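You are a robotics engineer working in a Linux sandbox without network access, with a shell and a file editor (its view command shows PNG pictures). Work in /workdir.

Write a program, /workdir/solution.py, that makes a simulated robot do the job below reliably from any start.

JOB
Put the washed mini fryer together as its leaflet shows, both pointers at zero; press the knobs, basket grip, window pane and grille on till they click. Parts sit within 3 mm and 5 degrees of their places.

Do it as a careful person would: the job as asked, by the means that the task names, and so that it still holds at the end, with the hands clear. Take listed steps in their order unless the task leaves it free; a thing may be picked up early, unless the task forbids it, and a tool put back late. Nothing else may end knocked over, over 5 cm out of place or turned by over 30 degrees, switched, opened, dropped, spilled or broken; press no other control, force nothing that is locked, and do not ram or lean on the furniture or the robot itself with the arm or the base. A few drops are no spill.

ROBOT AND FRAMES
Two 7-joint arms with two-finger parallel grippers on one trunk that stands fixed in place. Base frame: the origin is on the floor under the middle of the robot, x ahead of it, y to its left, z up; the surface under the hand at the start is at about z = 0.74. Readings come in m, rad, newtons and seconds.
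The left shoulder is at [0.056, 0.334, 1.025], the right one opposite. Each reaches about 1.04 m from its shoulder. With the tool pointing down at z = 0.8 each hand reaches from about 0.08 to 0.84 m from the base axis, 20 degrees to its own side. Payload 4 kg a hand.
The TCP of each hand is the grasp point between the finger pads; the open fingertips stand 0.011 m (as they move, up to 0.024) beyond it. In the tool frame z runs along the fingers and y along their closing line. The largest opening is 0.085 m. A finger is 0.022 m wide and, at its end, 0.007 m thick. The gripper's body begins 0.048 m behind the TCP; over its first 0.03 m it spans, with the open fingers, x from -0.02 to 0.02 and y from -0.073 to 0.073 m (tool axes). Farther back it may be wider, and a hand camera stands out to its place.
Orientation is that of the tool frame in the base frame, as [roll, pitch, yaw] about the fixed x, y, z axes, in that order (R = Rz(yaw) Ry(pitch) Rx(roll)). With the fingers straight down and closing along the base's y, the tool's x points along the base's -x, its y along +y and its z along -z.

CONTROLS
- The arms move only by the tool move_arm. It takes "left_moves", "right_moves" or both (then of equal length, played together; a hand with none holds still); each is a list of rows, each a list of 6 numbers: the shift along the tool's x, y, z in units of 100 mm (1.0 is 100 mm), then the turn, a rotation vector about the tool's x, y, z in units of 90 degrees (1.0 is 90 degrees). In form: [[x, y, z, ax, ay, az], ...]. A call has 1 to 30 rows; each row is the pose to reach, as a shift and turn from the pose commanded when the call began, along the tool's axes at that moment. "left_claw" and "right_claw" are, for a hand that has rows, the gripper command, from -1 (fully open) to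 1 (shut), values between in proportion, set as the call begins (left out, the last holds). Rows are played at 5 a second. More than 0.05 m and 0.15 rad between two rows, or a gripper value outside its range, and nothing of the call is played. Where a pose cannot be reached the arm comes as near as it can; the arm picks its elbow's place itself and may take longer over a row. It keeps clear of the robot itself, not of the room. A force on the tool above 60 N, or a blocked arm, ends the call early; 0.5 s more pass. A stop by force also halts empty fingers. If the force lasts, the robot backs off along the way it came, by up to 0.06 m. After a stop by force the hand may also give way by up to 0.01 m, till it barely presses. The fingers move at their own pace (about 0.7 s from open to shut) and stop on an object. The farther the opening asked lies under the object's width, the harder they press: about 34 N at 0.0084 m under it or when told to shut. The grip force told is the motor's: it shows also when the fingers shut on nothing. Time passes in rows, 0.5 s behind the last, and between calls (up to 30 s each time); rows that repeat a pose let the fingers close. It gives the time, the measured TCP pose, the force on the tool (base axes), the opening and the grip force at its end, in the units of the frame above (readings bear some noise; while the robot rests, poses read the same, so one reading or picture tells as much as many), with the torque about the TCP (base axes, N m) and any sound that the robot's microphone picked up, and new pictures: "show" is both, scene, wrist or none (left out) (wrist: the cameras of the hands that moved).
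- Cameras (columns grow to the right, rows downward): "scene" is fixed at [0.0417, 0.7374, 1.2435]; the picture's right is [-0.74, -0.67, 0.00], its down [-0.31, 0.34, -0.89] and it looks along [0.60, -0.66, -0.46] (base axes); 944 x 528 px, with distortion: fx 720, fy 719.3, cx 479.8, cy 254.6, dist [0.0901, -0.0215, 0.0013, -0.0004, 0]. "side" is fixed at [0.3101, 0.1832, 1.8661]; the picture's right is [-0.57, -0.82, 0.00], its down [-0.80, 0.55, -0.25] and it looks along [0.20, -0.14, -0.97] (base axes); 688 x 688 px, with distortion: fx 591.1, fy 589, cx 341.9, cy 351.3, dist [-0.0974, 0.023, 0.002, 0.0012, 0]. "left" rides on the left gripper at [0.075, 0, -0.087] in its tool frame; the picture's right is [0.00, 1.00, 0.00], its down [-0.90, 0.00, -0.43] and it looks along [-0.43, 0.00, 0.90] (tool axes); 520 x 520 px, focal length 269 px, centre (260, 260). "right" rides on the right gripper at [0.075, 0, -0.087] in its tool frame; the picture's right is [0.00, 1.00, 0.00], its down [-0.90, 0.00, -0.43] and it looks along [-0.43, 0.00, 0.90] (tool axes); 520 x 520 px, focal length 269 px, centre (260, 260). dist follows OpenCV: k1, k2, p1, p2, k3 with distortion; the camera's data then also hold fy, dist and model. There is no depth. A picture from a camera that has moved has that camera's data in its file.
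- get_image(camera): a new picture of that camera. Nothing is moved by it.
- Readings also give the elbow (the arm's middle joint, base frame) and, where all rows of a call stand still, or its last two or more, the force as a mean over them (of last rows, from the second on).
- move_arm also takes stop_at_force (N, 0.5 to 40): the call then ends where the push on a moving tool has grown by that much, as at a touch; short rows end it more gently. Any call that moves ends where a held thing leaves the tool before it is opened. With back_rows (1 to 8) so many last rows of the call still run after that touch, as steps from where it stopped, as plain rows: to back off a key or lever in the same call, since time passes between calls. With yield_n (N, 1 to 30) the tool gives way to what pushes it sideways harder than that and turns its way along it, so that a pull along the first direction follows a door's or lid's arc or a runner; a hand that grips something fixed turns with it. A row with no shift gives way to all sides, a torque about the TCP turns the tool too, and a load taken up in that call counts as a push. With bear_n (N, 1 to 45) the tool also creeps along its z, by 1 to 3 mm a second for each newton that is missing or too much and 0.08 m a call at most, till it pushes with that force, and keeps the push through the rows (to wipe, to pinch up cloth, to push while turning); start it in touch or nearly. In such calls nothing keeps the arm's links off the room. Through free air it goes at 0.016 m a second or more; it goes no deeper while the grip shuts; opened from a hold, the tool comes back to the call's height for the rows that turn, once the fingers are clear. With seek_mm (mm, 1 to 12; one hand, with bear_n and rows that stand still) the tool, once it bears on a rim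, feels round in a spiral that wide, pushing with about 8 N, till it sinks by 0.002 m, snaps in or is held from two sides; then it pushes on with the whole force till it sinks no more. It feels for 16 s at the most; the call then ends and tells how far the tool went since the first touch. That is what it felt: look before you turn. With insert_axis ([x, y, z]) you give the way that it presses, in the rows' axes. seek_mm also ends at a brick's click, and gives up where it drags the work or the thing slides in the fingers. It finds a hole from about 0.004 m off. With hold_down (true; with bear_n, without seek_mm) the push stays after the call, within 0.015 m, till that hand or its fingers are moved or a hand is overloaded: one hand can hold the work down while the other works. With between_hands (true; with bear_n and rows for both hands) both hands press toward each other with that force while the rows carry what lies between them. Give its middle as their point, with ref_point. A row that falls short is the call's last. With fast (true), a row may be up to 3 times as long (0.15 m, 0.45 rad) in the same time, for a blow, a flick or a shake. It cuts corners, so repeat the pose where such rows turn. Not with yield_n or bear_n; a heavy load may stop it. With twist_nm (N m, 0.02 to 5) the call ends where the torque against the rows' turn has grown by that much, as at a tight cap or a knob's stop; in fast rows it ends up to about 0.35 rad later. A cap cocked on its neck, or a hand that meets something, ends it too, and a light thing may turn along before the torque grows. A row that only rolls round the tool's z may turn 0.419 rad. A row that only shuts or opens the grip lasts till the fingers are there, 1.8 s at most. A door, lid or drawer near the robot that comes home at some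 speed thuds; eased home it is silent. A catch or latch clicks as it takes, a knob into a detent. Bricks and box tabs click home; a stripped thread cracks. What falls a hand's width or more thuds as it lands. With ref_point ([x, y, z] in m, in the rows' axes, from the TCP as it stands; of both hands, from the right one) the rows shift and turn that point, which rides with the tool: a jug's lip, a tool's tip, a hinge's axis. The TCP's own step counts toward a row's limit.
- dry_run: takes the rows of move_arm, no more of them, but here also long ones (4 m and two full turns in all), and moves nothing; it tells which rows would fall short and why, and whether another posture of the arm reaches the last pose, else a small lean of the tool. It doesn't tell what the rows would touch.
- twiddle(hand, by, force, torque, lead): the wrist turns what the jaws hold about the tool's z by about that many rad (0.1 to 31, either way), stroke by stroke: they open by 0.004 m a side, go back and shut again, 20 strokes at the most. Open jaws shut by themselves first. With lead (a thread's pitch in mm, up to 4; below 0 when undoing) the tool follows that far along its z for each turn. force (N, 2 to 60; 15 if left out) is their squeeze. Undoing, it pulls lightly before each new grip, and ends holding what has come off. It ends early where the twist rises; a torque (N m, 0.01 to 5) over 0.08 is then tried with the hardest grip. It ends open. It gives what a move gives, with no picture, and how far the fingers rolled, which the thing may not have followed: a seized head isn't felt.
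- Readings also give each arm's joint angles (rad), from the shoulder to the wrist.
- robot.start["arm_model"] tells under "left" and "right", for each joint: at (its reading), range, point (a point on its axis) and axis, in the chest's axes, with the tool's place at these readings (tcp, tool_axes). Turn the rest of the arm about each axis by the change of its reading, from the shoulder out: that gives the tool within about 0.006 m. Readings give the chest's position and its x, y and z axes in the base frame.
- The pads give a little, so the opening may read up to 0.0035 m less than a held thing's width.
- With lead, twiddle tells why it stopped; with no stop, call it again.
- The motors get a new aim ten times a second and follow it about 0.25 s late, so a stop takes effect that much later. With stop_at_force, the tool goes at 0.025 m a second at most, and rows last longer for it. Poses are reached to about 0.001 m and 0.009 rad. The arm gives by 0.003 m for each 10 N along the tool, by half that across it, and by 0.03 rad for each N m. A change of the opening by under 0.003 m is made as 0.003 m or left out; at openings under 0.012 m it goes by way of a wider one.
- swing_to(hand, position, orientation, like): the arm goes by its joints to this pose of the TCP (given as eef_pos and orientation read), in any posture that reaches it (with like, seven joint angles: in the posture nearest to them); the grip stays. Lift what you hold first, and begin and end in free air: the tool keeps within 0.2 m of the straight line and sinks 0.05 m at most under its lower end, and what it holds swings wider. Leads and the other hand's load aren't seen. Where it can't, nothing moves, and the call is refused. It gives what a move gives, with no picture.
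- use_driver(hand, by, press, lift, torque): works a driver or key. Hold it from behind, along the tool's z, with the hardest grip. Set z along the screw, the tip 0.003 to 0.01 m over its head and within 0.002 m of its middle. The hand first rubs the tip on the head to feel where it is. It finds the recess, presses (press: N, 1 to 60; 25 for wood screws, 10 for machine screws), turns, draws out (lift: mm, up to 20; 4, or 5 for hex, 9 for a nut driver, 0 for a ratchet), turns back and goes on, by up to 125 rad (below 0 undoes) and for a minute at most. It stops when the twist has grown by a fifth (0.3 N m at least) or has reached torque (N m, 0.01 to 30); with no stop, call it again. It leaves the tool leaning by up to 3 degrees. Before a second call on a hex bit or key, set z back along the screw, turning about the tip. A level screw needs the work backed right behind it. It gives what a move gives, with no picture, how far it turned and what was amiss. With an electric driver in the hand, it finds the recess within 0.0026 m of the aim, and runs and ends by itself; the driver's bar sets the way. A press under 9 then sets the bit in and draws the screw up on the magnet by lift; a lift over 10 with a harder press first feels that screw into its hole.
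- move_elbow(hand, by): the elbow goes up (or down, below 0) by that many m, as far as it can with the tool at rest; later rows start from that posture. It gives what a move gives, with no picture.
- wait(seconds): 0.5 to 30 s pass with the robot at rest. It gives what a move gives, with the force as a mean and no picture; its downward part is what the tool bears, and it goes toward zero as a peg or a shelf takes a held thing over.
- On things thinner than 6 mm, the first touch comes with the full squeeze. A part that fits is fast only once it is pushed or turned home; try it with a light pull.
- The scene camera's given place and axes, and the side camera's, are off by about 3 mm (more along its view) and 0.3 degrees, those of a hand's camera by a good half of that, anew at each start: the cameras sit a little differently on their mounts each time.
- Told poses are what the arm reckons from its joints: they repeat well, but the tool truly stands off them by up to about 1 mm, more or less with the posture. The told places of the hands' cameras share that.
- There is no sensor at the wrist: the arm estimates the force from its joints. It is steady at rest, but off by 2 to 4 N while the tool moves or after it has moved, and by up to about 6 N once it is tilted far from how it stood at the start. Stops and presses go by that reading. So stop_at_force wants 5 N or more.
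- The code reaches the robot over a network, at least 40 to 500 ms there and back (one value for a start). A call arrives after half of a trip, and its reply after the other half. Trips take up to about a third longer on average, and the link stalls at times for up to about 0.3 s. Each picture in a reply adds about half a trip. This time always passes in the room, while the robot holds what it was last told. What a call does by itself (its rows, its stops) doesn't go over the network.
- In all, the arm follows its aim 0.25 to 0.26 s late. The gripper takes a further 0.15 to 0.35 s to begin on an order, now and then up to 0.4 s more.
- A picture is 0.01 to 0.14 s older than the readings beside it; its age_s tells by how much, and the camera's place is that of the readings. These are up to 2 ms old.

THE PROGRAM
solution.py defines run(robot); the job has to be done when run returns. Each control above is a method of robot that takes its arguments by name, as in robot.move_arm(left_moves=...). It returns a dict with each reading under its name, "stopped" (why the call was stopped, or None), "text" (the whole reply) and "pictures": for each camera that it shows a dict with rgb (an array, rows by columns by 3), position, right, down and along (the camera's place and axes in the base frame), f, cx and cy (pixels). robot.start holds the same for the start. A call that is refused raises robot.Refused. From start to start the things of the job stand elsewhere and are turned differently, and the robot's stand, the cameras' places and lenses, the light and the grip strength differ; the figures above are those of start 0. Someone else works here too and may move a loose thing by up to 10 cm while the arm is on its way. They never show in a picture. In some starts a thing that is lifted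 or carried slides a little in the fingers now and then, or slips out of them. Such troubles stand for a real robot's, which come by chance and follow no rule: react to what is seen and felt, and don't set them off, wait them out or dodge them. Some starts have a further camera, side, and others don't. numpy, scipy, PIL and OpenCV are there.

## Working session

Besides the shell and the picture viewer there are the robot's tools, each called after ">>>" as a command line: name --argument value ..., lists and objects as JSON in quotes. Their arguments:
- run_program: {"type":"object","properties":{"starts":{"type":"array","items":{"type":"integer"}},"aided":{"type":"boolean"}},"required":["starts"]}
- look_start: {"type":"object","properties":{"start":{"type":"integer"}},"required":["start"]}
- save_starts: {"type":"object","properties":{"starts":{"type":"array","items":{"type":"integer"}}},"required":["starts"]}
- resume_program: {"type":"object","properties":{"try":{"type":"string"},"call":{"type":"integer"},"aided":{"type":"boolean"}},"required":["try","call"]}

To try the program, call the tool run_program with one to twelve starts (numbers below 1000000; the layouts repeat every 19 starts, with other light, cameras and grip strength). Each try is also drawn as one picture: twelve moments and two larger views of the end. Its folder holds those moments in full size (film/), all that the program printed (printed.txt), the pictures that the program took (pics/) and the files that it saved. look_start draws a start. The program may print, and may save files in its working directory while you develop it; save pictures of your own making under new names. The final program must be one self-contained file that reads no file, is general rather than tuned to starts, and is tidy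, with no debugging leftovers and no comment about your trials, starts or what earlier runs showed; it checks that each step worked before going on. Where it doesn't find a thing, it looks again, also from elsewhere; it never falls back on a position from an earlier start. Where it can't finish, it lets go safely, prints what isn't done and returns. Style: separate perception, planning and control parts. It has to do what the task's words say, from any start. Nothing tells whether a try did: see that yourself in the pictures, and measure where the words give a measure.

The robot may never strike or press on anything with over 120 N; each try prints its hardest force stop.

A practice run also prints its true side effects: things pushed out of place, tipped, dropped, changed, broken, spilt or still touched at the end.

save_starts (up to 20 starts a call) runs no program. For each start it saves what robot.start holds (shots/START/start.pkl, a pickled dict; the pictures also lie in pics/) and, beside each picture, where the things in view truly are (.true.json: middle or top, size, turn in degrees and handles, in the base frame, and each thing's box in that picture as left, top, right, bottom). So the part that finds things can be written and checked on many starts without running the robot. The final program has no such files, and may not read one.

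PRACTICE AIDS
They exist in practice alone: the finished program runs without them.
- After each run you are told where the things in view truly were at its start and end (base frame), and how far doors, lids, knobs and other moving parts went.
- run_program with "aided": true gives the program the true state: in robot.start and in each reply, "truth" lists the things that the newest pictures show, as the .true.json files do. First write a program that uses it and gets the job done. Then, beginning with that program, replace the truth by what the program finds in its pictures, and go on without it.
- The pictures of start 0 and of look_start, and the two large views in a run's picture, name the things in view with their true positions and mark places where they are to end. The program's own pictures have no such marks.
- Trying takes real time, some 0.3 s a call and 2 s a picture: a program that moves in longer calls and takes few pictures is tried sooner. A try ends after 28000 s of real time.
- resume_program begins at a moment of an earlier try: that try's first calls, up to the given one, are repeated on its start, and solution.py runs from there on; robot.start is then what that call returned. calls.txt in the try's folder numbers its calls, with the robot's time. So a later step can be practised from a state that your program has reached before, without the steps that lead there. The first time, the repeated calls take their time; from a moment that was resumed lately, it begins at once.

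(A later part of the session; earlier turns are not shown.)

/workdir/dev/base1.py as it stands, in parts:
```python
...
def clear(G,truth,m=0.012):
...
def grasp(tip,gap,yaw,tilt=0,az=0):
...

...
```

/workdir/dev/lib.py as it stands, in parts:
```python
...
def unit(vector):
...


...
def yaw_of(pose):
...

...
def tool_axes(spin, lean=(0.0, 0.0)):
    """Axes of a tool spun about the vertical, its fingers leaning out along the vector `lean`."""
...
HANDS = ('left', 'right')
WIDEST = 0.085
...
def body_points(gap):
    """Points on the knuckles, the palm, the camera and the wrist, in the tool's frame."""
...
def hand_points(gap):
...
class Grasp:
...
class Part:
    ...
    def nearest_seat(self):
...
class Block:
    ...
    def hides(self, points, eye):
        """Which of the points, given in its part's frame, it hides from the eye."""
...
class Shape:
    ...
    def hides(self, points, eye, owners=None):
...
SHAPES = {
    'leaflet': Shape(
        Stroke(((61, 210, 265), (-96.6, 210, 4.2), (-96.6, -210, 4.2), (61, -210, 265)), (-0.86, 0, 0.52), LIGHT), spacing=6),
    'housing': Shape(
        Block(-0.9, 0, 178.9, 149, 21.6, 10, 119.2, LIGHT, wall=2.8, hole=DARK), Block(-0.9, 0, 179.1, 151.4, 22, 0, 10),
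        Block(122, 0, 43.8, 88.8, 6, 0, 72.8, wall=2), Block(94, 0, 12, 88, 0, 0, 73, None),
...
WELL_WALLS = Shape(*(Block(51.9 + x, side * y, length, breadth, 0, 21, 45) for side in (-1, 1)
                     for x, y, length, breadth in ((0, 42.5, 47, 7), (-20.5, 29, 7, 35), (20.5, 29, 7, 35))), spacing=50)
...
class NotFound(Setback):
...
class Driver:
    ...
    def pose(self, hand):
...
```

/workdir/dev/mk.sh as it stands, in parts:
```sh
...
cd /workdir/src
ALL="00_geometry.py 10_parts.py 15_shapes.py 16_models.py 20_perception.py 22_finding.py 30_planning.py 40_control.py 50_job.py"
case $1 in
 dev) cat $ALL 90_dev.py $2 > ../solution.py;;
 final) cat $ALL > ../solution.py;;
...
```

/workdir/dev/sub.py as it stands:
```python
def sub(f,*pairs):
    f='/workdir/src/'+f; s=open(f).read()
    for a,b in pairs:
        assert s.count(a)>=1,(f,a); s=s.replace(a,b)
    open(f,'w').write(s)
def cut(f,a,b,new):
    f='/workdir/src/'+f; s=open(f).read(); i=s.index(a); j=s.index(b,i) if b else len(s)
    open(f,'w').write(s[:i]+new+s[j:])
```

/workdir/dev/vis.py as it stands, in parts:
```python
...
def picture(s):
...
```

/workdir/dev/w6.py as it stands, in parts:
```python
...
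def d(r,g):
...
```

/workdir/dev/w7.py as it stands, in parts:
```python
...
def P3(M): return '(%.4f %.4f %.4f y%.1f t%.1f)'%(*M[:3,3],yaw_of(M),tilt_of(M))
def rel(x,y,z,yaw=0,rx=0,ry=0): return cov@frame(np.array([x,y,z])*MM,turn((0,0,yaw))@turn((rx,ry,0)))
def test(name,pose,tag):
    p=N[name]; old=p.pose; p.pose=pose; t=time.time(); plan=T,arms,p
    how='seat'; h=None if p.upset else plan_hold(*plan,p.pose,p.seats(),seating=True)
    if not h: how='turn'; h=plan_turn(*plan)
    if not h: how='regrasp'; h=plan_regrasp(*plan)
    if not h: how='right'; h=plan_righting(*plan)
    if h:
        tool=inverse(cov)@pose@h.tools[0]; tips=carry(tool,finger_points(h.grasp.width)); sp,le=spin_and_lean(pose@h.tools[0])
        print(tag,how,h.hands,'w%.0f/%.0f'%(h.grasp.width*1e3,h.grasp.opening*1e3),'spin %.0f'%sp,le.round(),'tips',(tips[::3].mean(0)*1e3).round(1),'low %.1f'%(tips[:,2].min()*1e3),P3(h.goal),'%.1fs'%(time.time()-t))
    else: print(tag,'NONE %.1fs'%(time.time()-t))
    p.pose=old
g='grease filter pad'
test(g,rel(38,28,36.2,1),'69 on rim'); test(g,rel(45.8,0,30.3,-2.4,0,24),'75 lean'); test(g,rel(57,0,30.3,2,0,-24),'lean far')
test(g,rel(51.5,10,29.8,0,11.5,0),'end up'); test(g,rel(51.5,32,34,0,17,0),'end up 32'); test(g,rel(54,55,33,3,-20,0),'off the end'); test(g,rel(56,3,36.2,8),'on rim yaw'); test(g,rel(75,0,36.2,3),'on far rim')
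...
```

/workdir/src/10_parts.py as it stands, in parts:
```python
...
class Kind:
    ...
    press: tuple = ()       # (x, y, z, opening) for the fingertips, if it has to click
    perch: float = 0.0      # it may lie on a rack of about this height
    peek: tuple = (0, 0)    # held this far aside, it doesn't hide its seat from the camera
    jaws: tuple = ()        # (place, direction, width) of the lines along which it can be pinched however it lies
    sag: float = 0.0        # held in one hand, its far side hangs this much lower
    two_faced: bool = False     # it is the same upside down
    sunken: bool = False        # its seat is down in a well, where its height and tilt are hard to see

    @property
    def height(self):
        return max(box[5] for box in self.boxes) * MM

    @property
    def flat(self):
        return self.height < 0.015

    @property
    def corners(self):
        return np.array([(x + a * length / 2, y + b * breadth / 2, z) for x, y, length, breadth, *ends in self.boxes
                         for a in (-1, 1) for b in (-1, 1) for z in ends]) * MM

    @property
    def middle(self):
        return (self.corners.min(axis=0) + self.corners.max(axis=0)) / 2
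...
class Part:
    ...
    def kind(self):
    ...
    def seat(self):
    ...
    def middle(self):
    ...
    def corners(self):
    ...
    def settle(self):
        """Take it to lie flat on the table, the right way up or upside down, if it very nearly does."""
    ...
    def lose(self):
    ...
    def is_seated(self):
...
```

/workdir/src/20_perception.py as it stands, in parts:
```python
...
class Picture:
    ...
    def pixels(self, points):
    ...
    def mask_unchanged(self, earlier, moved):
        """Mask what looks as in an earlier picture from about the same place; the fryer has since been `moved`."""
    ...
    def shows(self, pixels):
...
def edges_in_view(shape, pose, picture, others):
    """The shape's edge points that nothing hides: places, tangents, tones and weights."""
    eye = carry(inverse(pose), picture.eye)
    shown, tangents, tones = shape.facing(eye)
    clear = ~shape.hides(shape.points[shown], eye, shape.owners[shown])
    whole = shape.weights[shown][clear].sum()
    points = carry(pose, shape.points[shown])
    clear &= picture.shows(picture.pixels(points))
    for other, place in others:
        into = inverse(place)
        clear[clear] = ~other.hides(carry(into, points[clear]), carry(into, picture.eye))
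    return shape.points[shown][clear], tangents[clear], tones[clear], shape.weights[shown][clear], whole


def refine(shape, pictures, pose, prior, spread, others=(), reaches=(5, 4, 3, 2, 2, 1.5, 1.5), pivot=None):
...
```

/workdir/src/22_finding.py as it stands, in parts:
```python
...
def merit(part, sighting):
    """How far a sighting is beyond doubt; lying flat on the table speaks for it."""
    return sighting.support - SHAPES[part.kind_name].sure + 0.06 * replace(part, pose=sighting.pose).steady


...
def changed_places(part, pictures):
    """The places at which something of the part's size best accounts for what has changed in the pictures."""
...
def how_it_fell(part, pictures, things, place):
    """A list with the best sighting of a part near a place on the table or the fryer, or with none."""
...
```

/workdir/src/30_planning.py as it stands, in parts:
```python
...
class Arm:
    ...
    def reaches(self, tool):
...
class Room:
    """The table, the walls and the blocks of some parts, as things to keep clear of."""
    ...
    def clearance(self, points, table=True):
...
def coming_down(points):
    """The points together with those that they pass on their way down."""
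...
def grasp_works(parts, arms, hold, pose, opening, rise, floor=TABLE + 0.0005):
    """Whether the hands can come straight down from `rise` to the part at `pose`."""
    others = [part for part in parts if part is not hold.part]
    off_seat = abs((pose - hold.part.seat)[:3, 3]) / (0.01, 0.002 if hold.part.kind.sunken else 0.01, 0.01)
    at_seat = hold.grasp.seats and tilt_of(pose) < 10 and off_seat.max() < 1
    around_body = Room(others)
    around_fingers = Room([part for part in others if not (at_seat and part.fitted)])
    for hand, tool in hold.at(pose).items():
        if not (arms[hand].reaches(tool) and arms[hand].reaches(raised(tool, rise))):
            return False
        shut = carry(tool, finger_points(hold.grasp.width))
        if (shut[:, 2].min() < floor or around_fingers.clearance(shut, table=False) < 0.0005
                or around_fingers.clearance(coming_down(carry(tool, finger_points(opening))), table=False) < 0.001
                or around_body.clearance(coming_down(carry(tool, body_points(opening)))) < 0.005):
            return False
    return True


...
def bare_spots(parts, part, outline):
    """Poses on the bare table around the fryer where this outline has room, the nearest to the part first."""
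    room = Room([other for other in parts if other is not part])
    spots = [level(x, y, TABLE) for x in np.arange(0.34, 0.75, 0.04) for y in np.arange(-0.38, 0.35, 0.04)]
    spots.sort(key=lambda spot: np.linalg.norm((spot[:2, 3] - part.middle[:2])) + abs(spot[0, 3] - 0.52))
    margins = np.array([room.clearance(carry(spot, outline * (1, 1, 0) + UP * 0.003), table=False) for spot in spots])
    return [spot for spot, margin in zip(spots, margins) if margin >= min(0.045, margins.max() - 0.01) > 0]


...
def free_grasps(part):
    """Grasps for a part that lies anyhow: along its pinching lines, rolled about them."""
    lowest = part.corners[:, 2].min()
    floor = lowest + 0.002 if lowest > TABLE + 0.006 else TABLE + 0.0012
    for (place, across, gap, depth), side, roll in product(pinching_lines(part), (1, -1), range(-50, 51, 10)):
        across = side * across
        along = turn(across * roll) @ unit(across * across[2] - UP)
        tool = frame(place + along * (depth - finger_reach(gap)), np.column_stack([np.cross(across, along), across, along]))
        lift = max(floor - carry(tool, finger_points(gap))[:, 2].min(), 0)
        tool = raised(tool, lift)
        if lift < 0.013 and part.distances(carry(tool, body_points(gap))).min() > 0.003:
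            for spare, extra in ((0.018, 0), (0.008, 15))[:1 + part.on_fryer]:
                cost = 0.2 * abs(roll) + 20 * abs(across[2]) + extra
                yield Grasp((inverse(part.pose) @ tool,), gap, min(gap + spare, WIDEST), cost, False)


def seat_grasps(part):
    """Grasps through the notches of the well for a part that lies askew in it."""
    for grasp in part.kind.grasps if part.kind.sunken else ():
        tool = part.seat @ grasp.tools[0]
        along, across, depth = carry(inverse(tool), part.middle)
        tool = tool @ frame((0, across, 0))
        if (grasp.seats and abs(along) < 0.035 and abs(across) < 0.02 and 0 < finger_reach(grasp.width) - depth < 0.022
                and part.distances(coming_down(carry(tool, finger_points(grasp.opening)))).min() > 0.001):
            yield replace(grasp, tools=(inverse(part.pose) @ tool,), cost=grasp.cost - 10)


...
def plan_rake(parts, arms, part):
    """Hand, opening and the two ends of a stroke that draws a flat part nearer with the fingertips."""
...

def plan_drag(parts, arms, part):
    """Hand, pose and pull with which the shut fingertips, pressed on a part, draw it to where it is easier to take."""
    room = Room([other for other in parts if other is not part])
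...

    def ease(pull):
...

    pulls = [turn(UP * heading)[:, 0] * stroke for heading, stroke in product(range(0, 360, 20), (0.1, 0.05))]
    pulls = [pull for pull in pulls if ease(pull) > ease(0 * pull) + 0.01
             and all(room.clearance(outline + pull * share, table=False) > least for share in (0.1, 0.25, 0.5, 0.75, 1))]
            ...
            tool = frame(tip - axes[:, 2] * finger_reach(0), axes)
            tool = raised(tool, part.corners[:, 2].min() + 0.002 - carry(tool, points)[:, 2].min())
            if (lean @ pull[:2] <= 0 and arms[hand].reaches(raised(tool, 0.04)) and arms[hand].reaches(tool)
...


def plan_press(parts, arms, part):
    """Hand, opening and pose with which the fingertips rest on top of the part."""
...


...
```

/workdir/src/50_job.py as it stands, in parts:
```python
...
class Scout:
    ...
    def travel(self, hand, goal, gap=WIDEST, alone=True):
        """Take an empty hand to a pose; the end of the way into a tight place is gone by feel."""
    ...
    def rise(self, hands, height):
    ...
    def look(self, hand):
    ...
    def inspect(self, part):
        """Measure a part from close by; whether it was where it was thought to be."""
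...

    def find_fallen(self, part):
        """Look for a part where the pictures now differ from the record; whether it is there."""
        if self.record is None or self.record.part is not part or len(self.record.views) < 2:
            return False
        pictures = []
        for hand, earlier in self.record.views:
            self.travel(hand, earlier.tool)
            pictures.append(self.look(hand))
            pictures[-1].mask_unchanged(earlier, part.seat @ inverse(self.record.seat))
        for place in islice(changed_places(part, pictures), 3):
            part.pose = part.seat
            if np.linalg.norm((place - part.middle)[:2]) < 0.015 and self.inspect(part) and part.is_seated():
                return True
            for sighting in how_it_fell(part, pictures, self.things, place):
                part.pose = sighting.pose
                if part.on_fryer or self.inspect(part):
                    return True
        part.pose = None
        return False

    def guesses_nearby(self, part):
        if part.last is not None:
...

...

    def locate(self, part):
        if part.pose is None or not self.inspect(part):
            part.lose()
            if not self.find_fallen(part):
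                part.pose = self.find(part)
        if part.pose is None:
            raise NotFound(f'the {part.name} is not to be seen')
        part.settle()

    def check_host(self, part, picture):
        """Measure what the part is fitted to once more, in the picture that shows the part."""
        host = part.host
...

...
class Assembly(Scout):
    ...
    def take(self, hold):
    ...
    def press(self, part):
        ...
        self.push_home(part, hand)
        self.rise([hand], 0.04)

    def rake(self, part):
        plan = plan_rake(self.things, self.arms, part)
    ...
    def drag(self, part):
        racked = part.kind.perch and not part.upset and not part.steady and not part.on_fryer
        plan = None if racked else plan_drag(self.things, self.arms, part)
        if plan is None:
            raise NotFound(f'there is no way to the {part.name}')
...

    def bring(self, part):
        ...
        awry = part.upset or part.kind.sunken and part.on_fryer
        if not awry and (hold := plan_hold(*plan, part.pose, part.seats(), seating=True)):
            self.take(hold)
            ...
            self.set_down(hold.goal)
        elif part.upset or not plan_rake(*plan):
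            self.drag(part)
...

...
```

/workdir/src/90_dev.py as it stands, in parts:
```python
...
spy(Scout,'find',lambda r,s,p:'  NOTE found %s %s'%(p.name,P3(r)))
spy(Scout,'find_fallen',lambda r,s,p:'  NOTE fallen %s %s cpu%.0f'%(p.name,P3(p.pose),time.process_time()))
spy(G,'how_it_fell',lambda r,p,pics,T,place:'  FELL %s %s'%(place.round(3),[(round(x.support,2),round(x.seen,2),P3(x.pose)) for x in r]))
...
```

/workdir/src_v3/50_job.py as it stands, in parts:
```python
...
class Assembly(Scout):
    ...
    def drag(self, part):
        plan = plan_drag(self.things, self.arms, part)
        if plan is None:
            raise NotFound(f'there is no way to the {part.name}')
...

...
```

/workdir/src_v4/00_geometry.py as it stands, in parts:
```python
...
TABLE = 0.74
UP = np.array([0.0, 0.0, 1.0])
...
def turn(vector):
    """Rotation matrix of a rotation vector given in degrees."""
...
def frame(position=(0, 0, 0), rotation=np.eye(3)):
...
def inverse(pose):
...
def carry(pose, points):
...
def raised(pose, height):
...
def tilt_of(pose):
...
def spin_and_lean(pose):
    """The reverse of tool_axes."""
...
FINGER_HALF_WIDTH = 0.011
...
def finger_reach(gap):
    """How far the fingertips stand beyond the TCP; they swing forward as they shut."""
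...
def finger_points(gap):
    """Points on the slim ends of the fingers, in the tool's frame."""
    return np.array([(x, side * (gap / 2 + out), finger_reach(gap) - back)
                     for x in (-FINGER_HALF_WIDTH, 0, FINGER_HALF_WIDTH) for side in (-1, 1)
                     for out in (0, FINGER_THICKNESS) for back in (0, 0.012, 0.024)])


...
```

```bash
cd /workdir; awk '/^291 |^290 /{f=1} f' runs/023_start105/log.txt | grep -v "travel<" | sed -n 1,22p | cut -c1-210; echo ....;  awk '/^3[01][0-9] /{f=1} f' runs/023_start105/log.txt | grep "TAKE\|lower" | head -12 | cut -c1-200;  echo; awk '/===== charcoal/{f=1} f' runs/023_start104/log.txt | grep "TAKE\|lower<take\|fallen\|true" | cut -c1-200 | sed -n 8,40p
```

```text
291 PIC r look_at<inspect<find_fallen true ([0.545, -0.049, 0.884], -5.0, 0)
    follow measure window pane 0.91 seen 1.00 [-0.9  2.5  1.4] a5.1
    follow measure window pane 0.99 seen 1.00 [0.1 0.  1.7] a0.5
  MEASURE window pane (0.5453 -0.0491 0.8780 y-4.8 t0.5) CHANGED
293 PIC r look_at<inspect<find_fallen true ([0.545, -0.049, 0.884], -5.0, 0)
    follow measure window pane 0.96 seen 1.00 [ 0.1 -0.2 -0. ] a0.0
    follow measure window pane 0.96 seen 1.00 [-0. -0.  0.] a0.9
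  MEASURE window pane (0.5453 -0.0491 0.8780 y-4.8 t0.5) 
    follow check_host cover 0.84 seen 0.68 [-0.2  0.2 -0.2] a0.1
  SEATED False [-0.5  2.4  3.3] a5.2
  SEARCH window pane r1 h10 cpu184 0.96(0.5451 -0.0492 0.8771 y175.1 t0.0) 0.96(0.5450 -0.0492 0.8770 y-4.9 t0.0) 0.73(0.5444 -0.0495 0.8729 y-4.9 t0.0)
  SEARCH window pane r184 h10 cpu212 0.96(0.5451 -0.0492 0.8770 y-4.9 t0.3) 0.96(0.5451 -0.0492 0.8770 y175.1 t0.3) 0.96(0.5451 -0.0492 0.8770 y175.1 t0.3)
  FELL [ 0.54  -0.055  0.855] [(np.float64(0.96), np.float64(1.0), '(0.5451 -0.0492 0.8771 y175.1 t0.0)')]
  NOTE fallen window pane (0.5451 -0.0492 0.8771 y175.1 t0.0) cpu212
  SEATED False [ 0.8 -2.2  2.4] a5.2
  TAKE ('right',) spin -95 lean [-0. -0.] w 50 (0.5451 -0.0492 0.8771 y175.1 t0.0) -> (0.5459 -0.0515 0.8747 y-179.7 t0.2)
295 PIC r aim<take<bring true ([0.545, -0.049, 0.884], -5.0, 0)
    follow check_host cover 0.85 seen 0.67 [ 0.3 -0.1 -0.2] a0.2
296 676 shift<take<bring  r [0.545, -0.049, 0.9212] n3 F[0.1, -1.5, 6.2] g66.9/1 E-0.20/0.01  
297 677 lower<take<bring {'stop_at_force': 7} r [0.5445, -0.0488, 0.921] n5 F[-0.4, -0.4, 4.3] g66.4/0 E-0.20/0.01 STOP  3 (right hand): touch; the commanded pose now lies on the row's line, as far along as the
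  SETBACK the fingers met something above the window pane
298 678 rise<recover<persist  r [0.5449, -0.0497, 0.9606] n3 F[1.2, -0.8, -0.2] g66.4/0 E-0.21/0.01  
....
  TAKE ('right',) spin 85 lean [0. 0.] w 50 (0.5452 -0.0494 0.8776 y175.1 t0.0) -> (0.5457 -0.0514 0.8746 y-179.6 t0.3)
316 743 lower<take<bring {'stop_at_force': 7} r [0.5451, -0.0489, 0.9209] n5 F[-0.5, 0.0, 3.2] g66.9/0 E-0.12/0.09 STOP  4 (right hand): touch; the commanded pose now lies on the row's line, as far al
  TAKE ('right',) spin -95 lean [ -1. -12.] w 50 (0.5450 -0.0493 0.8772 y175.1 t0.0) -> (0.5458 -0.0513 0.8743 y-179.7 t0.2)
335 807 lower<take<bring {'stop_at_force': 7} r [0.5452, -0.0452, 0.9217] n5 F[-0.2, 0.3, 4.2] g66.4/0 E-0.16/0.01 STOP  4 (right hand): touch; the commanded pose now lies on the row's line, as far al
  TAKE ('right',) spin 85 lean [ -1. -12.] w 50 (0.5452 -0.0493 0.8771 y175.1 t0.0) -> (0.5460 -0.0514 0.8746 y-179.7 t0.4)
354 874 lower<take<bring {'stop_at_force': 7} r [0.5454, -0.0447, 0.9217] n5 F[-0.3, 0.4, 4.6] g66.9/1 E-0.08/0.08 STOP  3 (right hand): touch; the commanded pose now lies on the row's line, as far al
  TAKE ('right',) spin -95 lean [-2. 12.] w 50 (0.5451 -0.0495 0.8770 y175.1 t0.0) -> (0.5459 -0.0516 0.8744 y-179.6 t0.3)
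373 938 lower<take<bring {'stop_at_force': 7} r [0.547, -0.0539, 0.9238] n5 F[0.7, -1.2, 3.2] g66.4/0 E-0.27/0.04 STOP  3 (right hand): touch; the commanded pose now lies on the row's line, as far alo
  TAKE ('right',) spin 85 lean [-2. 12.] w 50 (0.5450 -0.0495 0.8772 y175.1 t0.0) -> (0.5460 -0.0514 0.8748 y-179.6 t0.1)
392 1004 lower<take<bring {'stop_at_force': 7} r [0.5467, -0.0528, 0.9245] n5 F[1.0, 1.0, 3.0] g66.4/0 E-0.17/0.06 STOP  3 (right hand): touch; the commanded pose now lies on the row's line, as far al
  TAKE ('right',) spin -95 lean [-0. -0.] w 50 (0.5454 -0.0494 0.8774 y175.1 t0.0) -> (0.5462 -0.0516 0.8742 y-179.7 t0.4)
407 1062 lower<take<bring {'stop_at_force': 7} r [0.5448, -0.0496, 0.921] n5 F[0.3, 0.6, 4.0] g66.4/0 E-0.22/0.03 STOP  4 (right hand): touch; the commanded pose now lies on the row's line, as far alo

618 PIC r look_at<inspect_alone<locate_fryer true ([0.634, -0.034, 0.896], 2.0, 0)
620 1680 travel<find_fallen<locate  l [0.614, 0.0729, 1.0514] n11 F[-1.1, -1.1, -1.0] g85.2/0 E0.23/0.03  
621 PIC l find_fallen<locate<fit true ([0.634, -0.034, 0.896], 2.0, 0)
623 1687 travel<find_fallen<locate  r [0.6157, -0.0473, 1.0514] n11 F[-0.7, -3.4, -2.3] g84.8/0 E-0.18/0.01  
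624 PIC r find_fallen<locate<fit true ([0.634, -0.034, 0.896], 2.0, 0)
625 1690 travel<find_fallen<locate  r [0.6152, -0.1673, 1.0523] n6 F[0.9, -2.6, -1.8] g84.8/0 E-0.24/0.02  
626 PIC r find_fallen<locate<fit true ([0.634, -0.034, 0.896], 2.0, 0)
628 PIC r look_at<inspect<find_fallen true ([0.634, -0.034, 0.896], 2.0, 0)
630 PIC r look_at<inspect<find_fallen true ([0.634, -0.034, 0.896], 2.0, 0)
  NOTE fallen charcoal filter pad (0.6343 -0.0346 0.8925 y1.9 t0.0) cpu846
  TAKE ('right',) spin -88 lean [0. 0.] w 38 (0.6343 -0.0346 0.8925 y1.9 t0.0) -> (0.5400 0.1400 0.7400 y-0.0 t0.0)
632 PIC r aim<take<bring true ([0.634, -0.034, 0.896], 2.0, 0)
634 1731 lower<take<bring {'stop_at_force': 7} r [0.6348, -0.0352, 0.9257] n5 F[0.4, -4.7, -1.1] g45.6/0 E-0.20/0.02 STOP  4 (right hand): touch; the commanded pose now lies on the row's line, as far 
635 1733 lower<take<bring {'stop_at_force': 7} r [0.6348, -0.0351, 0.9258] n4 F[0.8, -4.5, -1.6] g45.6/0 E-0.20/0.02 STOP  3 (right hand): touch; the commanded pose now lies on the row's line, as far 
638 PIC r look_at<inspect_alone<locate_fryer true ([0.634, -0.034, 0.896], 2.0, 0)
640 1747 travel<find_fallen<locate  l [0.6151, 0.0723, 1.0528] n11 F[-2.0, -0.6, -0.8] g85.2/0 E0.23/0.03  
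641 PIC l find_fallen<locate<fit true ([0.634, -0.034, 0.896], 2.0, 0)
643 1754 travel<find_fallen<locate  r [0.6152, -0.0477, 1.0514] n11 F[-0.1, -5.0, -3.1] g85.2/0 E-0.18/0.01  
644 PIC r find_fallen<locate<fit true ([0.634, -0.034, 0.896], 2.0, 0)
645 1757 travel<find_fallen<locate  r [0.6151, -0.1671, 1.0516] n5 F[1.0, -2.9, -2.0] g85.2/0 E-0.24/0.02  
646 PIC r find_fallen<locate<fit true ([0.634, -0.034, 0.896], 2.0, 0)
648 PIC r look_at<inspect<find_fallen true ([0.634, -0.034, 0.896], 2.0, 0)
650 PIC r look_at<inspect<find_fallen true ([0.634, -0.034, 0.896], 2.0, 0)
  NOTE fallen charcoal filter pad (0.6342 -0.0345 0.8927 y2.0 t0.0) cpu878
  TAKE ('right',) spin 92 lean [-0. -0.] w 38 (0.6342 -0.0345 0.8927 y2.0 t0.0) -> (0.5400 0.1400 0.7400 y60.0 t0.0)
652 PIC r aim<take<bring true ([0.634, -0.034, 0.896], 2.0, 0)
654 1802 lower<take<bring {'stop_at_force': 7} r [0.6341, -0.0339, 0.9254] n5 F[0.0, -4.5, -0.6] g46.4/1 E-0.13/0.05 STOP  4 (right hand): touch; the commanded pose now lies on the row's line, as far 
655 1804 lower<take<bring {'stop_at_force': 7} r [0.6343, -0.0341, 0.9254] n4 F[0.2, -5.1, -1.3] g46.4/0 E-0.13/0.05 STOP  4 (right hand): touch; the commanded pose now lies on the row's line, as far 
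658 PIC r look_at<inspect_alone<locate_fryer true ([0.634, -0.034, 0.896], 2.0, 0)
660 1818 travel<find_fallen<locate  l [0.6166, 0.0731, 1.0508] n11 F[-2.0, -2.2, 0.3] g85.2/0 E0.23/0.03  
661 PIC l find_fallen<locate<fit true ([0.634, -0.034, 0.896], 2.0, 0)
663 1825 travel<find_fallen<locate  r [0.615, -0.0466, 1.0511] n11 F[-0.5, -3.7, -1.5] g85.2/0 E-0.18/0.01  
664 PIC r find_fallen<locate<fit true ([0.634, -0.034, 0.896], 2.0, 0)
```

```bash
cd /workdir; for d in runs/023*; do awk -v d=${d: -3} '/^=====/{p=$2" "$3} /PIC.*find_fallen.*true/{t=substr($0,index($0,"true"))} /FELL/{gsub(/np.float64/,""); print d,p,$0,t}' $d/log.txt; done | sed 's/[()\x27]//g; s/  */ /g; s/FELL//' | awk '!s[substr($0,1,28)]++' | cut -c1-190
```

```text
100 heating unit  [ 0.72 -0.065 0.885] [0.59, 0.43, 0.6889 -0.0138 0.8928 y92.4 t87.9] true [0.636, -0.051, 0.848], 0.0, 0
100 temperature knob  [ 0.71 -0.055 0.905] [] true [0.715, -0.05, 0.921], 265.0, 91 [0.726, 0.092, 0.748], 21.0, 0
100 temperature knob  [ 0.7 -0.075 0.815] [] true [0.715, -0.05, 0.921], 265.0, 91 [0.726, 0.092, 0.748], 21.0, 0
100 temperature knob  [ 0.72 -0.055 0.925] [0.86, 0.44, 0.6978 -0.0592 0.9292 y-1.0 t81.0] true [0.715, -0.05, 0.921], 265.0, 91 [0.726, 0.092, 0.748], 21.0, 0
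100 basket grip  [ 0.4 -0.055 0.745] [0.91, 1.0, 0.3975 -0.0301 0.7530 y162.4 t93.9] true [0.394, -0.039, 0.752], 73.0, 90
100 basket grip  [ 0.38 -0.015 0.745] [0.94, 1.0, 0.3803 -0.0085 0.7609 y157.2 t175.4] true [0.38, -0.007, 0.749], -23.0, 180
100 basket grip  [0.42 0.035 0.755] [0.93, 1.0, 0.4189 0.0489 0.7400 y137.7 t0.0] true [0.419, 0.049, 0.749], 138.0, 0
100 cover cpu  [ 0.57 -0.045 0.825] [0.68, 0.39, 0.6319 -0.0209 0.8420 y-170.7 t135.7] true [0.557, -0.393, 0.767], 4.0, 0
100 cover cpu  [ 0.58 -0.055 0.805] [0.75, 0.41, 0.5910 -0.0097 0.8396 y-91.5 t169.9] true [0.557, -0.393, 0.767], 4.0, 0
100 cover cpu  [ 0.57 -0.055 0.785] [0.69, 0.41, 0.5258 -0.0604 0.7754 y179.8 t0.0] true [0.557, -0.393, 0.767], 4.0, 0
100 cover cpu  [ 0.58 -0.045 0.815] [0.8, 0.38, 0.5343 -0.0592 0.8381 y-0.3 t148.2] true [0.557, -0.393, 0.767], 4.0, 0
101 temperature knob  [ 0.72 -0.025 0.915] [0.81, 1.0, 0.7175 -0.0150 0.9135 y5.4 t25.3] true [0.712, 0.072, 0.748], -22.0, 0 [0.718, -0.011, 0.921], 11.0, 26
101 window pane  [ 0.58 -0.265 0.755] [0.98, 1.0, 0.5808 -0.2668 0.7400 y6.0 t0.0] true [0.58, -0.267, 0.746], 6.0, 0
101 grease filter  [ 0.64 -0.015 0.855] [0.84, 0.99, 0.6472 -0.0128 0.8918 y-0.3 t18.9] true [0.647, -0.013, 0.895], 0.0, 20
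101 grease filter  [0.58 0.125 0.765] [0.92, 1.0, 0.5719 0.1302 0.7398 y20.5 t0.0] true [0.572, 0.131, 0.743], 21.0, 0
101 grease filter  [0.68 0.075 0.765] [0.95, 1.0, 0.6658 0.0690 0.7408 y144.1 t0.0] true [0.666, 0.07, 0.743], -36.0, 0
101 charcoal filter  [0.63 0.085 0.795] [0.97, 1.0, 0.6227 0.1011 0.7397 y27.6 t0.0] true [0.623, 0.102, 0.743], 28.0, 180
101 grille cpu  [ 0.67 -0.235 0.785] [0.91, 0.71, 0.6826 -0.2578 0.7402 y15.4 t0.0] true [0.682, -0.258, 0.746], 16.0, 0
102 temperature knob  [ 0.76 -0.055 0.765] [] true [0.697, 0.195, 0.748], 23.0, 0 [0.753, -0.038, 0.753], 254.0, 93
102 temperature knob  [0.64 0.155 0.745] [] true [0.697, 0.195, 0.748], 23.0, 0 [0.753, -0.038, 0.753], 254.0, 93
102 temperature knob  [ 0.75 -0.075 0.855] [] true [0.697, 0.195, 0.748], 23.0, 0 [0.753, -0.038, 0.753], 254.0, 93
103 heating unit  [ 0.78 -0.195 0.765] [0.56, 0.73, 0.6639 -0.1430 0.8449 y-99.8 t88.9] true [0.711, -0.185, 0.844], -39.0, 84
103 heating unit  [ 0.71 -0.095 0.925] [] true [0.711, -0.185, 0.844], -39.0, 84
103 heating unit  [ 0.75 -0.315 0.745] [] true [0.711, -0.185, 0.844], -39.0, 84
103 heating unit  [ 0.6 -0.325 0.745] [] true [0.663, -0.269, 0.844], -41.0, 84
103 heating unit  [ 0.64 -0.215 0.935] [] true [0.663, -0.269, 0.844], -41.0, 84
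103 heating unit  [ 0.61 -0.315 0.755] [] true [0.663, -0.269, 0.844], -41.0, 84
103 heating unit  [ 0.72 -0.205 0.925] [] true [0.663, -0.269, 0.844], -41.0, 84
104 heating unit  [ 0.71 -0.045 0.895] [0.78, 1.0, 0.6366 -0.0519 0.7905 y0.4 t9.5] true [0.633, -0.041, 0.858], 0.0, 10
104 temperature knob  [0.73 0.085 0.745] [0.85, 1.0, 0.7321 0.0802 0.7586 y47.8 t173.4] true [0.732, 0.081, 0.748], 159.0, 180 [0.682, 0.093, 0.748], 31.0, 0
104 temperature knob  [0.5 0.145 0.745] [0.92, 1.0, 0.5058 0.1374 0.7527 y-90.3 t89.6] true [0.497, 0.138, 0.753], 179.0, 92 [0.682, 0.093, 0.748], 31.0, 0
104 temperature knob  [0.52 0.115 0.775] [0.93, 1.0, 0.5058 0.1375 0.7527 y87.4 t89.6] true [0.497, 0.138, 0.753], 179.0, 92 [0.682, 0.093, 0.748], 31.0, 0
104 temperature knob  [0.71 0.145 0.745] [] true [0.497, 0.138, 0.753], 179.0, 92 [0.682, 0.093, 0.748], 31.0, 0
104 temperature knob  [0.39 0.045 0.765] [0.94, 1.0, 0.3764 0.0545 0.7399 y32.3 t0.0] true [0.376, 0.055, 0.748], 33.0, 0 [0.682, 0.093, 0.748], 31.0, 0
104 cover cpu  [ 0.64 -0.115 0.875] [0.86, 1.0, 0.5959 -0.0651 0.8682 y0.9 t5.2] true [0.595, -0.068, 0.895], 1.0, 5
104 window pane  [ 0.54 -0.045 0.875] [0.95, 1.0, 0.5434 -0.0426 0.8781 y-0.3 t0.0] true [0.543, -0.042, 0.884], 0.0, 0
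104 grease filter  [ 0.65 -0.045 0.885] [0.95, 0.99, 0.6522 -0.0480 0.8863 y-1.5 t25.7] true [0.65, -0.048, 0.889], -2.0, 26
104 grease filter  [0.55 0.135 0.765] [0.92, 1.0, 0.5390 0.1426 0.7389 y146.4 t0.0] true [0.539, 0.143, 0.743], 146.0, 0
104 charcoal filter  [ 0.64 -0.045 0.885] [0.89, 0.94, 0.6343 -0.0346 0.8925 y1.9 t0.0] true [0.634, -0.034, 0.896], 2.0, 0
105 window pane  [ 0.54 -0.055 0.855] [0.96, 1.0, 0.5451 -0.0492 0.8771 y175.1 t0.0] true [0.545, -0.049, 0.884], -5.0, 0
105 window pane  [ 0.55 -0.045 0.895] [0.96, 1.0, 0.5452 -0.0494 0.8776 y175.1 t0.0] true [0.545, -0.049, 0.884], -5.0, 0
106 timer knob  [0.7 0.055 0.755] [0.95, 0.69, 0.7112 0.0722 0.7400 y7.5 t0.0] true [0.719, -0.079, 0.917], 0.0, 0 [0.71, 0.072, 0.748], 6.0, 0
106 window pane  [ 0.55 -0.105 0.885] [0.93, 1.0, 0.5506 -0.0790 0.8779 y1.6 t0.1] true [0.551, -0.079, 0.884], 2.0, 0
106 grease filter  [ 0.64 -0.035 0.885] [0.86, 0.47, 0.6676 -0.0418 0.8884 y-1.4 t93.1] true [0.64, -0.041, 0.896], 4.0, 0
107 timer knob  [0.69 0.135 0.755] [] true [0.725, 0.01, 0.748], 189.0, 180 [0.718, -0.078, 0.917], 1.0, 0
107 timer knob  [0.71 0.045 0.875] [] true [0.725, 0.01, 0.748], 189.0, 180 [0.718, -0.078, 0.917], 1.0, 0
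107 timer knob  [0.7 0.105 0.805] [] true [0.725, 0.01, 0.748], 189.0, 180 [0.718, -0.078, 0.917], 1.0, 0
107 timer knob  [0.71 0.035 0.875] [0.73, 0.41, 0.7163 0.0144 0.8743 y-164.1 t73.9] true [0.725, 0.01, 0.748], 189.0, 180 [0.718, -0.078, 0.917], 1.0, 0
107 timer knob  [0.69 0.105 0.815] [] true [0.725, 0.01, 0.748], 189.0, 180 [0.718, -0.078, 0.917], 1.0, 0
```

```bash
cd /workdir/dev; cp -r ../src ../src_v5; python - <<'E'
from sub import *
sub('00_geometry.py',('''    """Points on the slim ends of the fingers, in the tool's frame."""
    return np.array([(x, side * (gap / 2 + out), finger_reach(gap) - back)
                     for x in (-FINGER_HALF_WIDTH, 0, FINGER_HALF_WIDTH) for side in (-1, 1)
                     for out in (0, FINGER_THICKNESS) for back in (0, 0.012, 0.024)])
''','''    """Points on the fingers' pads and on the links behind them, in the tool's frame."""
    pads = product((-FINGER_HALF_WIDTH, 0, FINGER_HALF_WIDTH), (0, FINGER_THICKNESS), (0, 0.012, 0.024))
    links = [(x, out, back) for x in (-0.007, 0.007) for out, back in ((0.0095, 0.005), (0.013, 0.015), (0.014, 0.028))]
    return np.array([(x, side * (gap / 2 + out), finger_reach(gap) - back) for x, out, back in (*pads, *links) for side in (-1, 1)])
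'''))
sub('30_planning.py',('''    off_seat = abs((pose - hold.part.seat)[:3, 3]) / (0.01, 0.002 if hold.part.kind.sunken else 0.01, 0.01)
    at_seat = hold.grasp.seats and tilt_of(pose) < 10 and off_seat.max() < 1
''','''    at_seat = (hold.grasp.seats and tilt_of(pose) < 10 and abs((pose - hold.part.seat)[:3, 3]).max() < 0.01
               and (pose is hold.goal or not hold.part.kind.flat))
'''),
('''    pulls = [turn(UP * heading)[:, 0] * stroke for heading, stroke in product(range(0, 360, 20), (0.1, 0.05))]
''','''    strokes, tip_height = ((0.02,), 0.006) if part.on_fryer else ((0.1, 0.05), 0.002)
    pulls = [turn(UP * heading)[:, 0] * stroke for heading, stroke in product(range(0, 360, 20), strokes)]
'''),
("tool = raised(tool, part.corners[:, 2].min() + 0.002 - carry(tool, points)[:, 2].min())","tool = raised(tool, part.corners[:, 2].min() + tip_height - carry(tool, points)[:, 2].min())"),
('''    room = Room([other for other in parts if other is not part])
    tall = Room(''','''    if part.kind.perch and not (part.upset or part.steady or part.on_fryer):
        return None
    room = Room([other for other in parts if other is not part])
    tall = Room('''))
sub('20_perception.py',('''    whole = shape.weights[shown][clear].sum()
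    points = carry(pose, shape.points[shown])
    clear &= picture.shows(picture.pixels(points))
    for other, place in others:
        into = inverse(place)
        clear[clear] = ~other.hides(carry(into, points[clear]), carry(into, picture.eye))
''','''    whole = shape.weights[shown][clear].sum()
    points = carry(pose, shape.points[shown])
    clear &= picture.shows(picture.pixels(points))
    for other, place in others:
        into = inverse(place)
        hidden = np.flatnonzero(clear)[other.hides(carry(into, points[clear]), carry(into, picture.eye))]
        clear[hidden] = False
        whole -= 0.7 * shape.weights[shown][hidden].sum() * (other is WELL_WALLS)
'''))
sub('22_finding.py',('''    """How far a sighting is beyond doubt; lying flat on the table speaks for it."""
    return sighting.support - SHAPES[part.kind_name].sure + 0.06 * replace(part, pose=sighting.pose).steady
''','''    """How far a sighting is beyond doubt: lying flat on the table speaks for it, being much hidden against it."""
    return (sighting.support - SHAPES[part.kind_name].sure + 0.06 * replace(part, pose=sighting.pose).steady
            - 0.3 * max(0.75 - sighting.seen, 0))
'''))
cut('50_job.py','    def find_fallen(self, part):','    def guesses_nearby','''    def find_fallen(self, part):
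        """Look for a lost part where the pictures now differ from the record."""
        if self.record is None or self.record.part is not part or len(self.record.views) < 2:
            return None
        pictures = []
        for hand, earlier in self.record.views:
            self.travel(hand, earlier.tool)
            pictures.append(self.look(hand))
            pictures[-1].mask_unchanged(earlier, part.seat @ inverse(self.record.seat))
        for place in islice(changed_places(part, pictures), 3):
            part.pose = part.seat
            if np.linalg.norm((place - part.middle)[:2]) < 0.015 and self.inspect(part) and part.is_seated():
                return part.pose
            for sighting in how_it_fell(part, pictures, self.things, place):
                part.pose = sighting.pose
                if merit(part, sighting) > 0 if part.on_fryer else self.inspect(part):
                    return part.pose
        return None

''')
cut('50_job.py','    def locate(self, part):','    def check_host','''    def locate(self, part):
        if part.pose is None or not self.inspect(part):
            part.lose()
            for search_for in (self.find_fallen, self.find)[::1 if part.may_lie_on_fryer else -1]:
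                if part.pose is None:
                    part.pose = search_for(part)
        if part.pose is None:
            raise NotFound(f'the {part.name} is not to be seen')
        part.settle()

''')
sub('10_parts.py',('''    @property
    def upset(self):''','''    @property
    def may_lie_on_fryer(self):
        """Whether it got lost well above the table and near its seat."""
        return (self.host is not None and self.last is not None and self.last[2] > TABLE + self.kind.middle[2] + 0.04
                and np.linalg.norm((self.last - self.seat[:3, 3])[:2]) < 0.25)

    @property
    def upset(self):'''))
sub('50_job.py',('''        racked = part.kind.perch and not part.upset and not part.steady and not part.on_fryer
        plan = None if racked else plan_drag(self.things, self.arms, part)
''','''        plan = plan_drag(self.things, self.arms, part)
'''),
('''        self.rise([hand], 0.04)
        part.pose = frame(pull) @ part.pose
''','''        self.rise([hand], 0.04)
        part.pose, part.shunned = frame(pull) @ part.pose, ()
'''),
('''        if not awry and (hold :=''','''        if len(part.shunned) > 2 and part.kind.height < 0.02 and plan_drag(*plan):
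            self.drag(part)
        elif not awry and (hold :='''),
("elif part.upset or not plan_rake(*plan):","elif part.upset or part.on_fryer or not plan_rake(*plan):"))
sub('90_dev.py',("'  NOTE fallen %s %s cpu%.0f'%(p.name,P3(p.pose)","'  NOTE fallen %s %s cpu%.0f'%(p.name,P3(r)"))
E
cd /workdir; bash dev/mk.sh lib; cd dev
python - <<'E'
s=open('w7.py').read()
s=s.replace("how='seat'; h=None if p.upset else","how='seat'; h=None if p.upset or p.kind.sunken else")
s=s.replace("    else: print(tag,'NONE %.1fs'%(time.time()-t))","    else:\n        d=plan_drag(*plan); print(tag,'DRAG',d and (d[0],spin_and_lean(d[1]),d[2].round(3)),'%.1fs'%(time.time()-t))")
s=s.replace("g='grease filter pad'\n","g='window pane'\ntest(g,rel(-48.8,2.4,20.6,-5),'pane 105'); test(g,rel(-52,7,21,0),'pane 104'); test(g,rel(-44,-28,21,1),'pane 106');test(g,rel(-40,0,21,1),'pane near')\ng='grease filter pad'\ntest(g,rel(38,15,36.2,1),'104 rim'); test(g,rel(40,9,36.2,10),'106 rim')\n",1)
open('w7.py','w').write(s)
E
(timeout 550 python u11.py > /tmp/u11.txt 2>&1 &); timeout 500 python w7.py; sleep 20; cat /tmp/u11.txt
```

```text
pane 105 turn ('right',) w50/58 spin -95 [-0.  0.] tips [-51.  -27.5  29.6] low 22.6 (0.5400 0.1400 0.7401 y-30.0 t0.1) 2.5s
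pane 104 turn ('right',) w50/58 spin -90 [-0.  0.] tips [-51.6   7.   30. ] low 23.0 (0.5400 0.1400 0.7401 y0.0 t0.1) 2.7s
pane 106 turn ('right',) w50/68 spin -89 [-0. -0.] tips [-43. -58.  30.] low 23.0 (0.5400 -0.2600 0.7401 y0.0 t0.1) 1.3s
pane near DRAG ('right', (np.float64(180.0), array([0., 0.])), array([-0.019,  0.007,  0.   ])) 9.6s
104 rim turn ('left',) w38/56 spin 91 [  1. -50.] tips [37.  45.8 51. ] low 38.0 (0.5400 0.1400 0.7401 y-0.0 t0.1) 1.2s
106 rim turn ('right',) w38/46 spin -80 [-0. -0.] tips [ 45.6 -20.5  45.2] low 38.2 (0.5400 0.1400 0.7401 y-30.0 t0.1) 1.8s
69 on rim turn ('right',) w38/56 spin -89 [-0. -0.] tips [37.9 58.  45. ] low 38.0 (0.5400 0.1400 0.7401 y0.0 t0.1) 1.2s
75 lean DRAG None 5.7s
lean far turn ('right',) w38/52 spin 90 [-0. -5.] tips [55.1  0.6 31.1] low 23.2 (0.5390 0.1399 0.7519 y148.1 t17.5) 2.5s
end up turn ('right',) w38/52 spin 90 [3. 5.] tips [51.1 -0.6 31.1] low 21.9 (0.5396 0.1400 0.7456 y59.9 t7.2) 1.5s
end up 32 turn ('right',) w38/52 spin 90 [-3.  5.] tips [50.9 -0.6 32.6] low 23.3 (0.5400 0.1402 0.7424 y60.6 t3.5) 2.5s
off the end turn ('left',) w38/56 spin -87 [  1. -20.] tips [52.9 84.7 31.3] low 21.0 (0.5400 0.1400 0.7401 y0.0 t0.1) 1.1s
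on rim yaw turn ('right',) w38/56 spin -82 [-0. -0.] tips [56.4  3.1 45.1] low 38.1 (0.5400 0.1400 0.7401 y0.0 t0.1) 1.9s
on far rim regrasp ('right',) w82/85 spin -177 [-0.  0.] tips [75.  -0.4 44. ] low 37.0 (0.5400 -0.2200 0.7400 y0.0 t0.0) 0.9s
near handle regrasp ('right',) w82/85 spin -177 [-0.  0.] tips [30.  -0.4 44. ] low 37.0 (0.5400 -0.2200 0.7400 y0.0 t0.0) 1.1s
far slope DRAG None 7.3s
near slope regrasp ('right',) w82/85 spin 180 [40. -0.] tips [16.  -0.4 36. ] low 23.6 (0.5400 -0.2200 0.7400 y0.0 t0.0) 0.4s
across turn ('right',) w38/56 spin -30 [0. 0.] tips [56.2  3.4 45.1] low 38.1 (0.5400 0.1400 0.7401 y60.0 t0.1) 1.1s
dark lean turn ('right',) w38/52 spin 90 [-0. -5.] tips [47.2  0.6 38.1] low 30.2 (0.5396 0.1398 0.7454 y61.9 t7.7) 1.9s
dark end turn ('right',) w38/52 spin 90 [-3.  5.] tips [51.2 -0.6 39.6] low 30.3 (0.5401 0.1402 0.7414 y60.1 t3.1) 1.8s
dark end30 turn ('right',) w38/56 spin -90 [-0. 10.] tips [51.9 -0.4 41.1] low 32.3 (0.5399 0.1399 0.7413 y-30.0 t1.9) 1.8s
grille askew DRAG None 4.6s
grille y seat ('right',) w52/68 spin -89 [-0.  1.] tips [52.4 12.2 43.6] low 36.4 (0.6465 -0.0507 0.8846 y-0.3 t0.2) 0.0s
grille off turn ('left',) w52/70 spin -89 [  0. -10.] tips [50.4 51.9 39.2] low 30.4 (0.5400 0.1397 0.7424 y0.0 t2.9) 1.4s
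```

```bash
cd /workdir/dev; cat /tmp/u11.txt; python - <<'E'
from sub import *
sub('30_planning.py',
('''            for spare, extra in ((0.018, 0), (0.008, 15))[:1 + part.on_fryer]:
                cost = 0.2 * abs(roll) + 20 * abs(across[2]) + extra
                yield Grasp((inverse(part.pose) @ tool,), gap, min(gap + spare, WIDEST), cost, False)
''','''            for spare, extra in ((0.018, 0), (0.008, 15), (0.004, 30))[:3 if part.on_fryer else 1]:
                cost = 0.2 * abs(roll) + 20 * abs(across[2]) + extra
                yield Grasp((inverse(part.pose) @ tool,), gap, min(gap + spare, WIDEST), cost, False)
'''),
('''    for grasp in part.kind.grasps if part.kind.sunken else ():
        tool = part.seat @ grasp.tools[0]
''','''    for grasp, narrower in product(part.kind.grasps if part.kind.sunken else (), (0, 0.007)):
        grasp = replace(grasp, opening=grasp.opening - narrower, cost=grasp.cost - 10 + 1000 * narrower)
        tool = part.seat @ grasp.tools[0]
'''),
("yield replace(grasp, tools=(inverse(part.pose) @ tool,), cost=grasp.cost - 10)","yield replace(grasp, tools=(inverse(part.pose) @ tool,))"))
cut('30_planning.py','def plan_drag','def plan_press','''def helpful_pulls(room, part):
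    """Level shifts that take a part onto a seat that it has just missed, or to where it is easier to take."""
    tall = Room([other for other in room.parts if other.corners[:, 2].max() > TABLE + 0.03])
    outline = carry(part.pose, part.kind.underside) * (1, 1, 0) + UP * (part.corners[:, 2].min() + 0.003)
    least = min(room.clearance(outline, table=False), 0.005) - 0.001

    def ease(pull):
        place = (part.middle + pull)[:2]
        remote = np.linalg.norm(place - np.clip(place, (0.4, -0.38), (0.7, 0.32)))
        return min(tall.clearance(outline + pull + UP * 0.03, table=False), 0.08) - 0.7 * remote

    strokes = (0.02,) if part.on_fryer else (0.1, 0.05)
    pulls = [turn(UP * heading)[:, 0] * stroke for heading, stroke in product(range(0, 360, 20), strokes)]
    pulls = [pull for pull in pulls if ease(pull) > ease(0 * pull) + 0.01
             and all(room.clearance(outline + pull * share, table=False) > least for share in (0.1, 0.25, 0.5, 0.75, 1))]
    home = (carry(part.seat, part.kind.middle) - part.middle) * (1, 1, 0)
    missed = (part.kind.flat and 0.0015 < np.linalg.norm(home) < 0.04
              and abs(yaw_of(inverse(part.nearest_seat()) @ part.pose)) < 4)
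    return [home + 0.001 * unit(home)] * int(missed) + sorted(pulls, key=ease, reverse=True)


def plan_drag(parts, arms, part):
    """Hand, pose and pull with which the shut fingertips, pressed on a part, draw it to a better place."""
    if part.kind.perch and not (part.upset or part.steady or part.on_fryer):
        return None
    room = Room([other for other in parts if other is not part])
    leans = [np.zeros(2)] + [turn(UP * way)[:2, 0] * slope for slope in range(10, 56, 10) for way in range(0, 360, 30)]
    points = hand_points(0)
    floor = part.middle[2] + 0.004 if part.on_fryer else part.corners[:, 2].min() + 0.002
    along = part.pose[:3, 1 if part.kind.period == 180 else 0] * (1, 1, 0)
    for pull in helpful_pulls(room, part):
        tip = part.middle + along * (along @ unit(pull)) * min(0.3 * np.ptp(part.corners @ along), np.linalg.norm(pull))
        for lean, hand, spin in product(leans, sorted(HANDS, key=lambda hand: -arms[hand].side * tip[1]), (180, 135, 225, 90, 270)):
            axes = tool_axes(spin, lean)
            tool = frame(tip - axes[:, 2] * finger_reach(0), axes)
            tool = raised(tool, floor - carry(tool, points)[:, 2].min())
            if (lean @ pull[:2] <= 0 and arms[hand].reaches(raised(tool, 0.04)) and arms[hand].reaches(tool)
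                    and arms[hand].reaches(frame(pull) @ tool) and carry(tool, body_points(0))[:, 2].min() > TABLE + 0.01
                    and all(room.clearance(coming_down(carry(tool, points) + pull * share), table=False) > 0.003
                            for share in (0, 0.5, 1))):
                return hand, tool, pull
    return None


''')
E
cd /workdir; bash dev/mk.sh lib; cd dev;  timeout 500 python w7.py | grep "DRAG\|75\|pane\|askew"
```

```text
pane 105 turn ('right',) w50/58 spin -95 [-0.  0.] tips [-51.  -27.5  29.6] low 22.6 (0.5400 0.1400 0.7401 y-30.0 t0.1) 2.8s
pane 104 turn ('right',) w50/58 spin -90 [-0.  0.] tips [-51.6   7.   30. ] low 23.0 (0.5400 0.1400 0.7401 y0.0 t0.1) 3.9s
pane 106 turn ('right',) w50/68 spin -89 [-0. -0.] tips [-43. -58.  30.] low 23.0 (0.5400 -0.2600 0.7401 y0.0 t0.1) 1.9s
pane near DRAG ('right', (np.float64(180.0), array([0., 0.])), array([-0.009,  0.   , -0.   ])) 8.7s
75 lean turn ('right',) w38/45 spin 90 [-3.  0.] tips [46.7  0.  31.9] low 23.5 (0.5392 0.1393 0.7491 y59.4 t17.0) 2.5s
lean far turn ('right',) w38/52 spin 90 [-0. -5.] tips [55.1  0.6 31.1] low 23.2 (0.5390 0.1399 0.7519 y148.1 t17.5) 3.1s
on far rim regrasp ('right',) w82/85 spin -177 [-0.  0.] tips [75.  -0.4 44. ] low 37.0 (0.5400 -0.2200 0.7400 y0.0 t0.0) 1.1s
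far slope DRAG ('left', (np.float64(89.99999999999999), array([34.64101615, 20.        ])), array([-0.036,  0.   , -0.   ])) 2.6s
grille askew DRAG ('right', (np.float64(180.0), array([0., 0.])), array([-0.005,  0.   , -0.   ])) 5.7s
```

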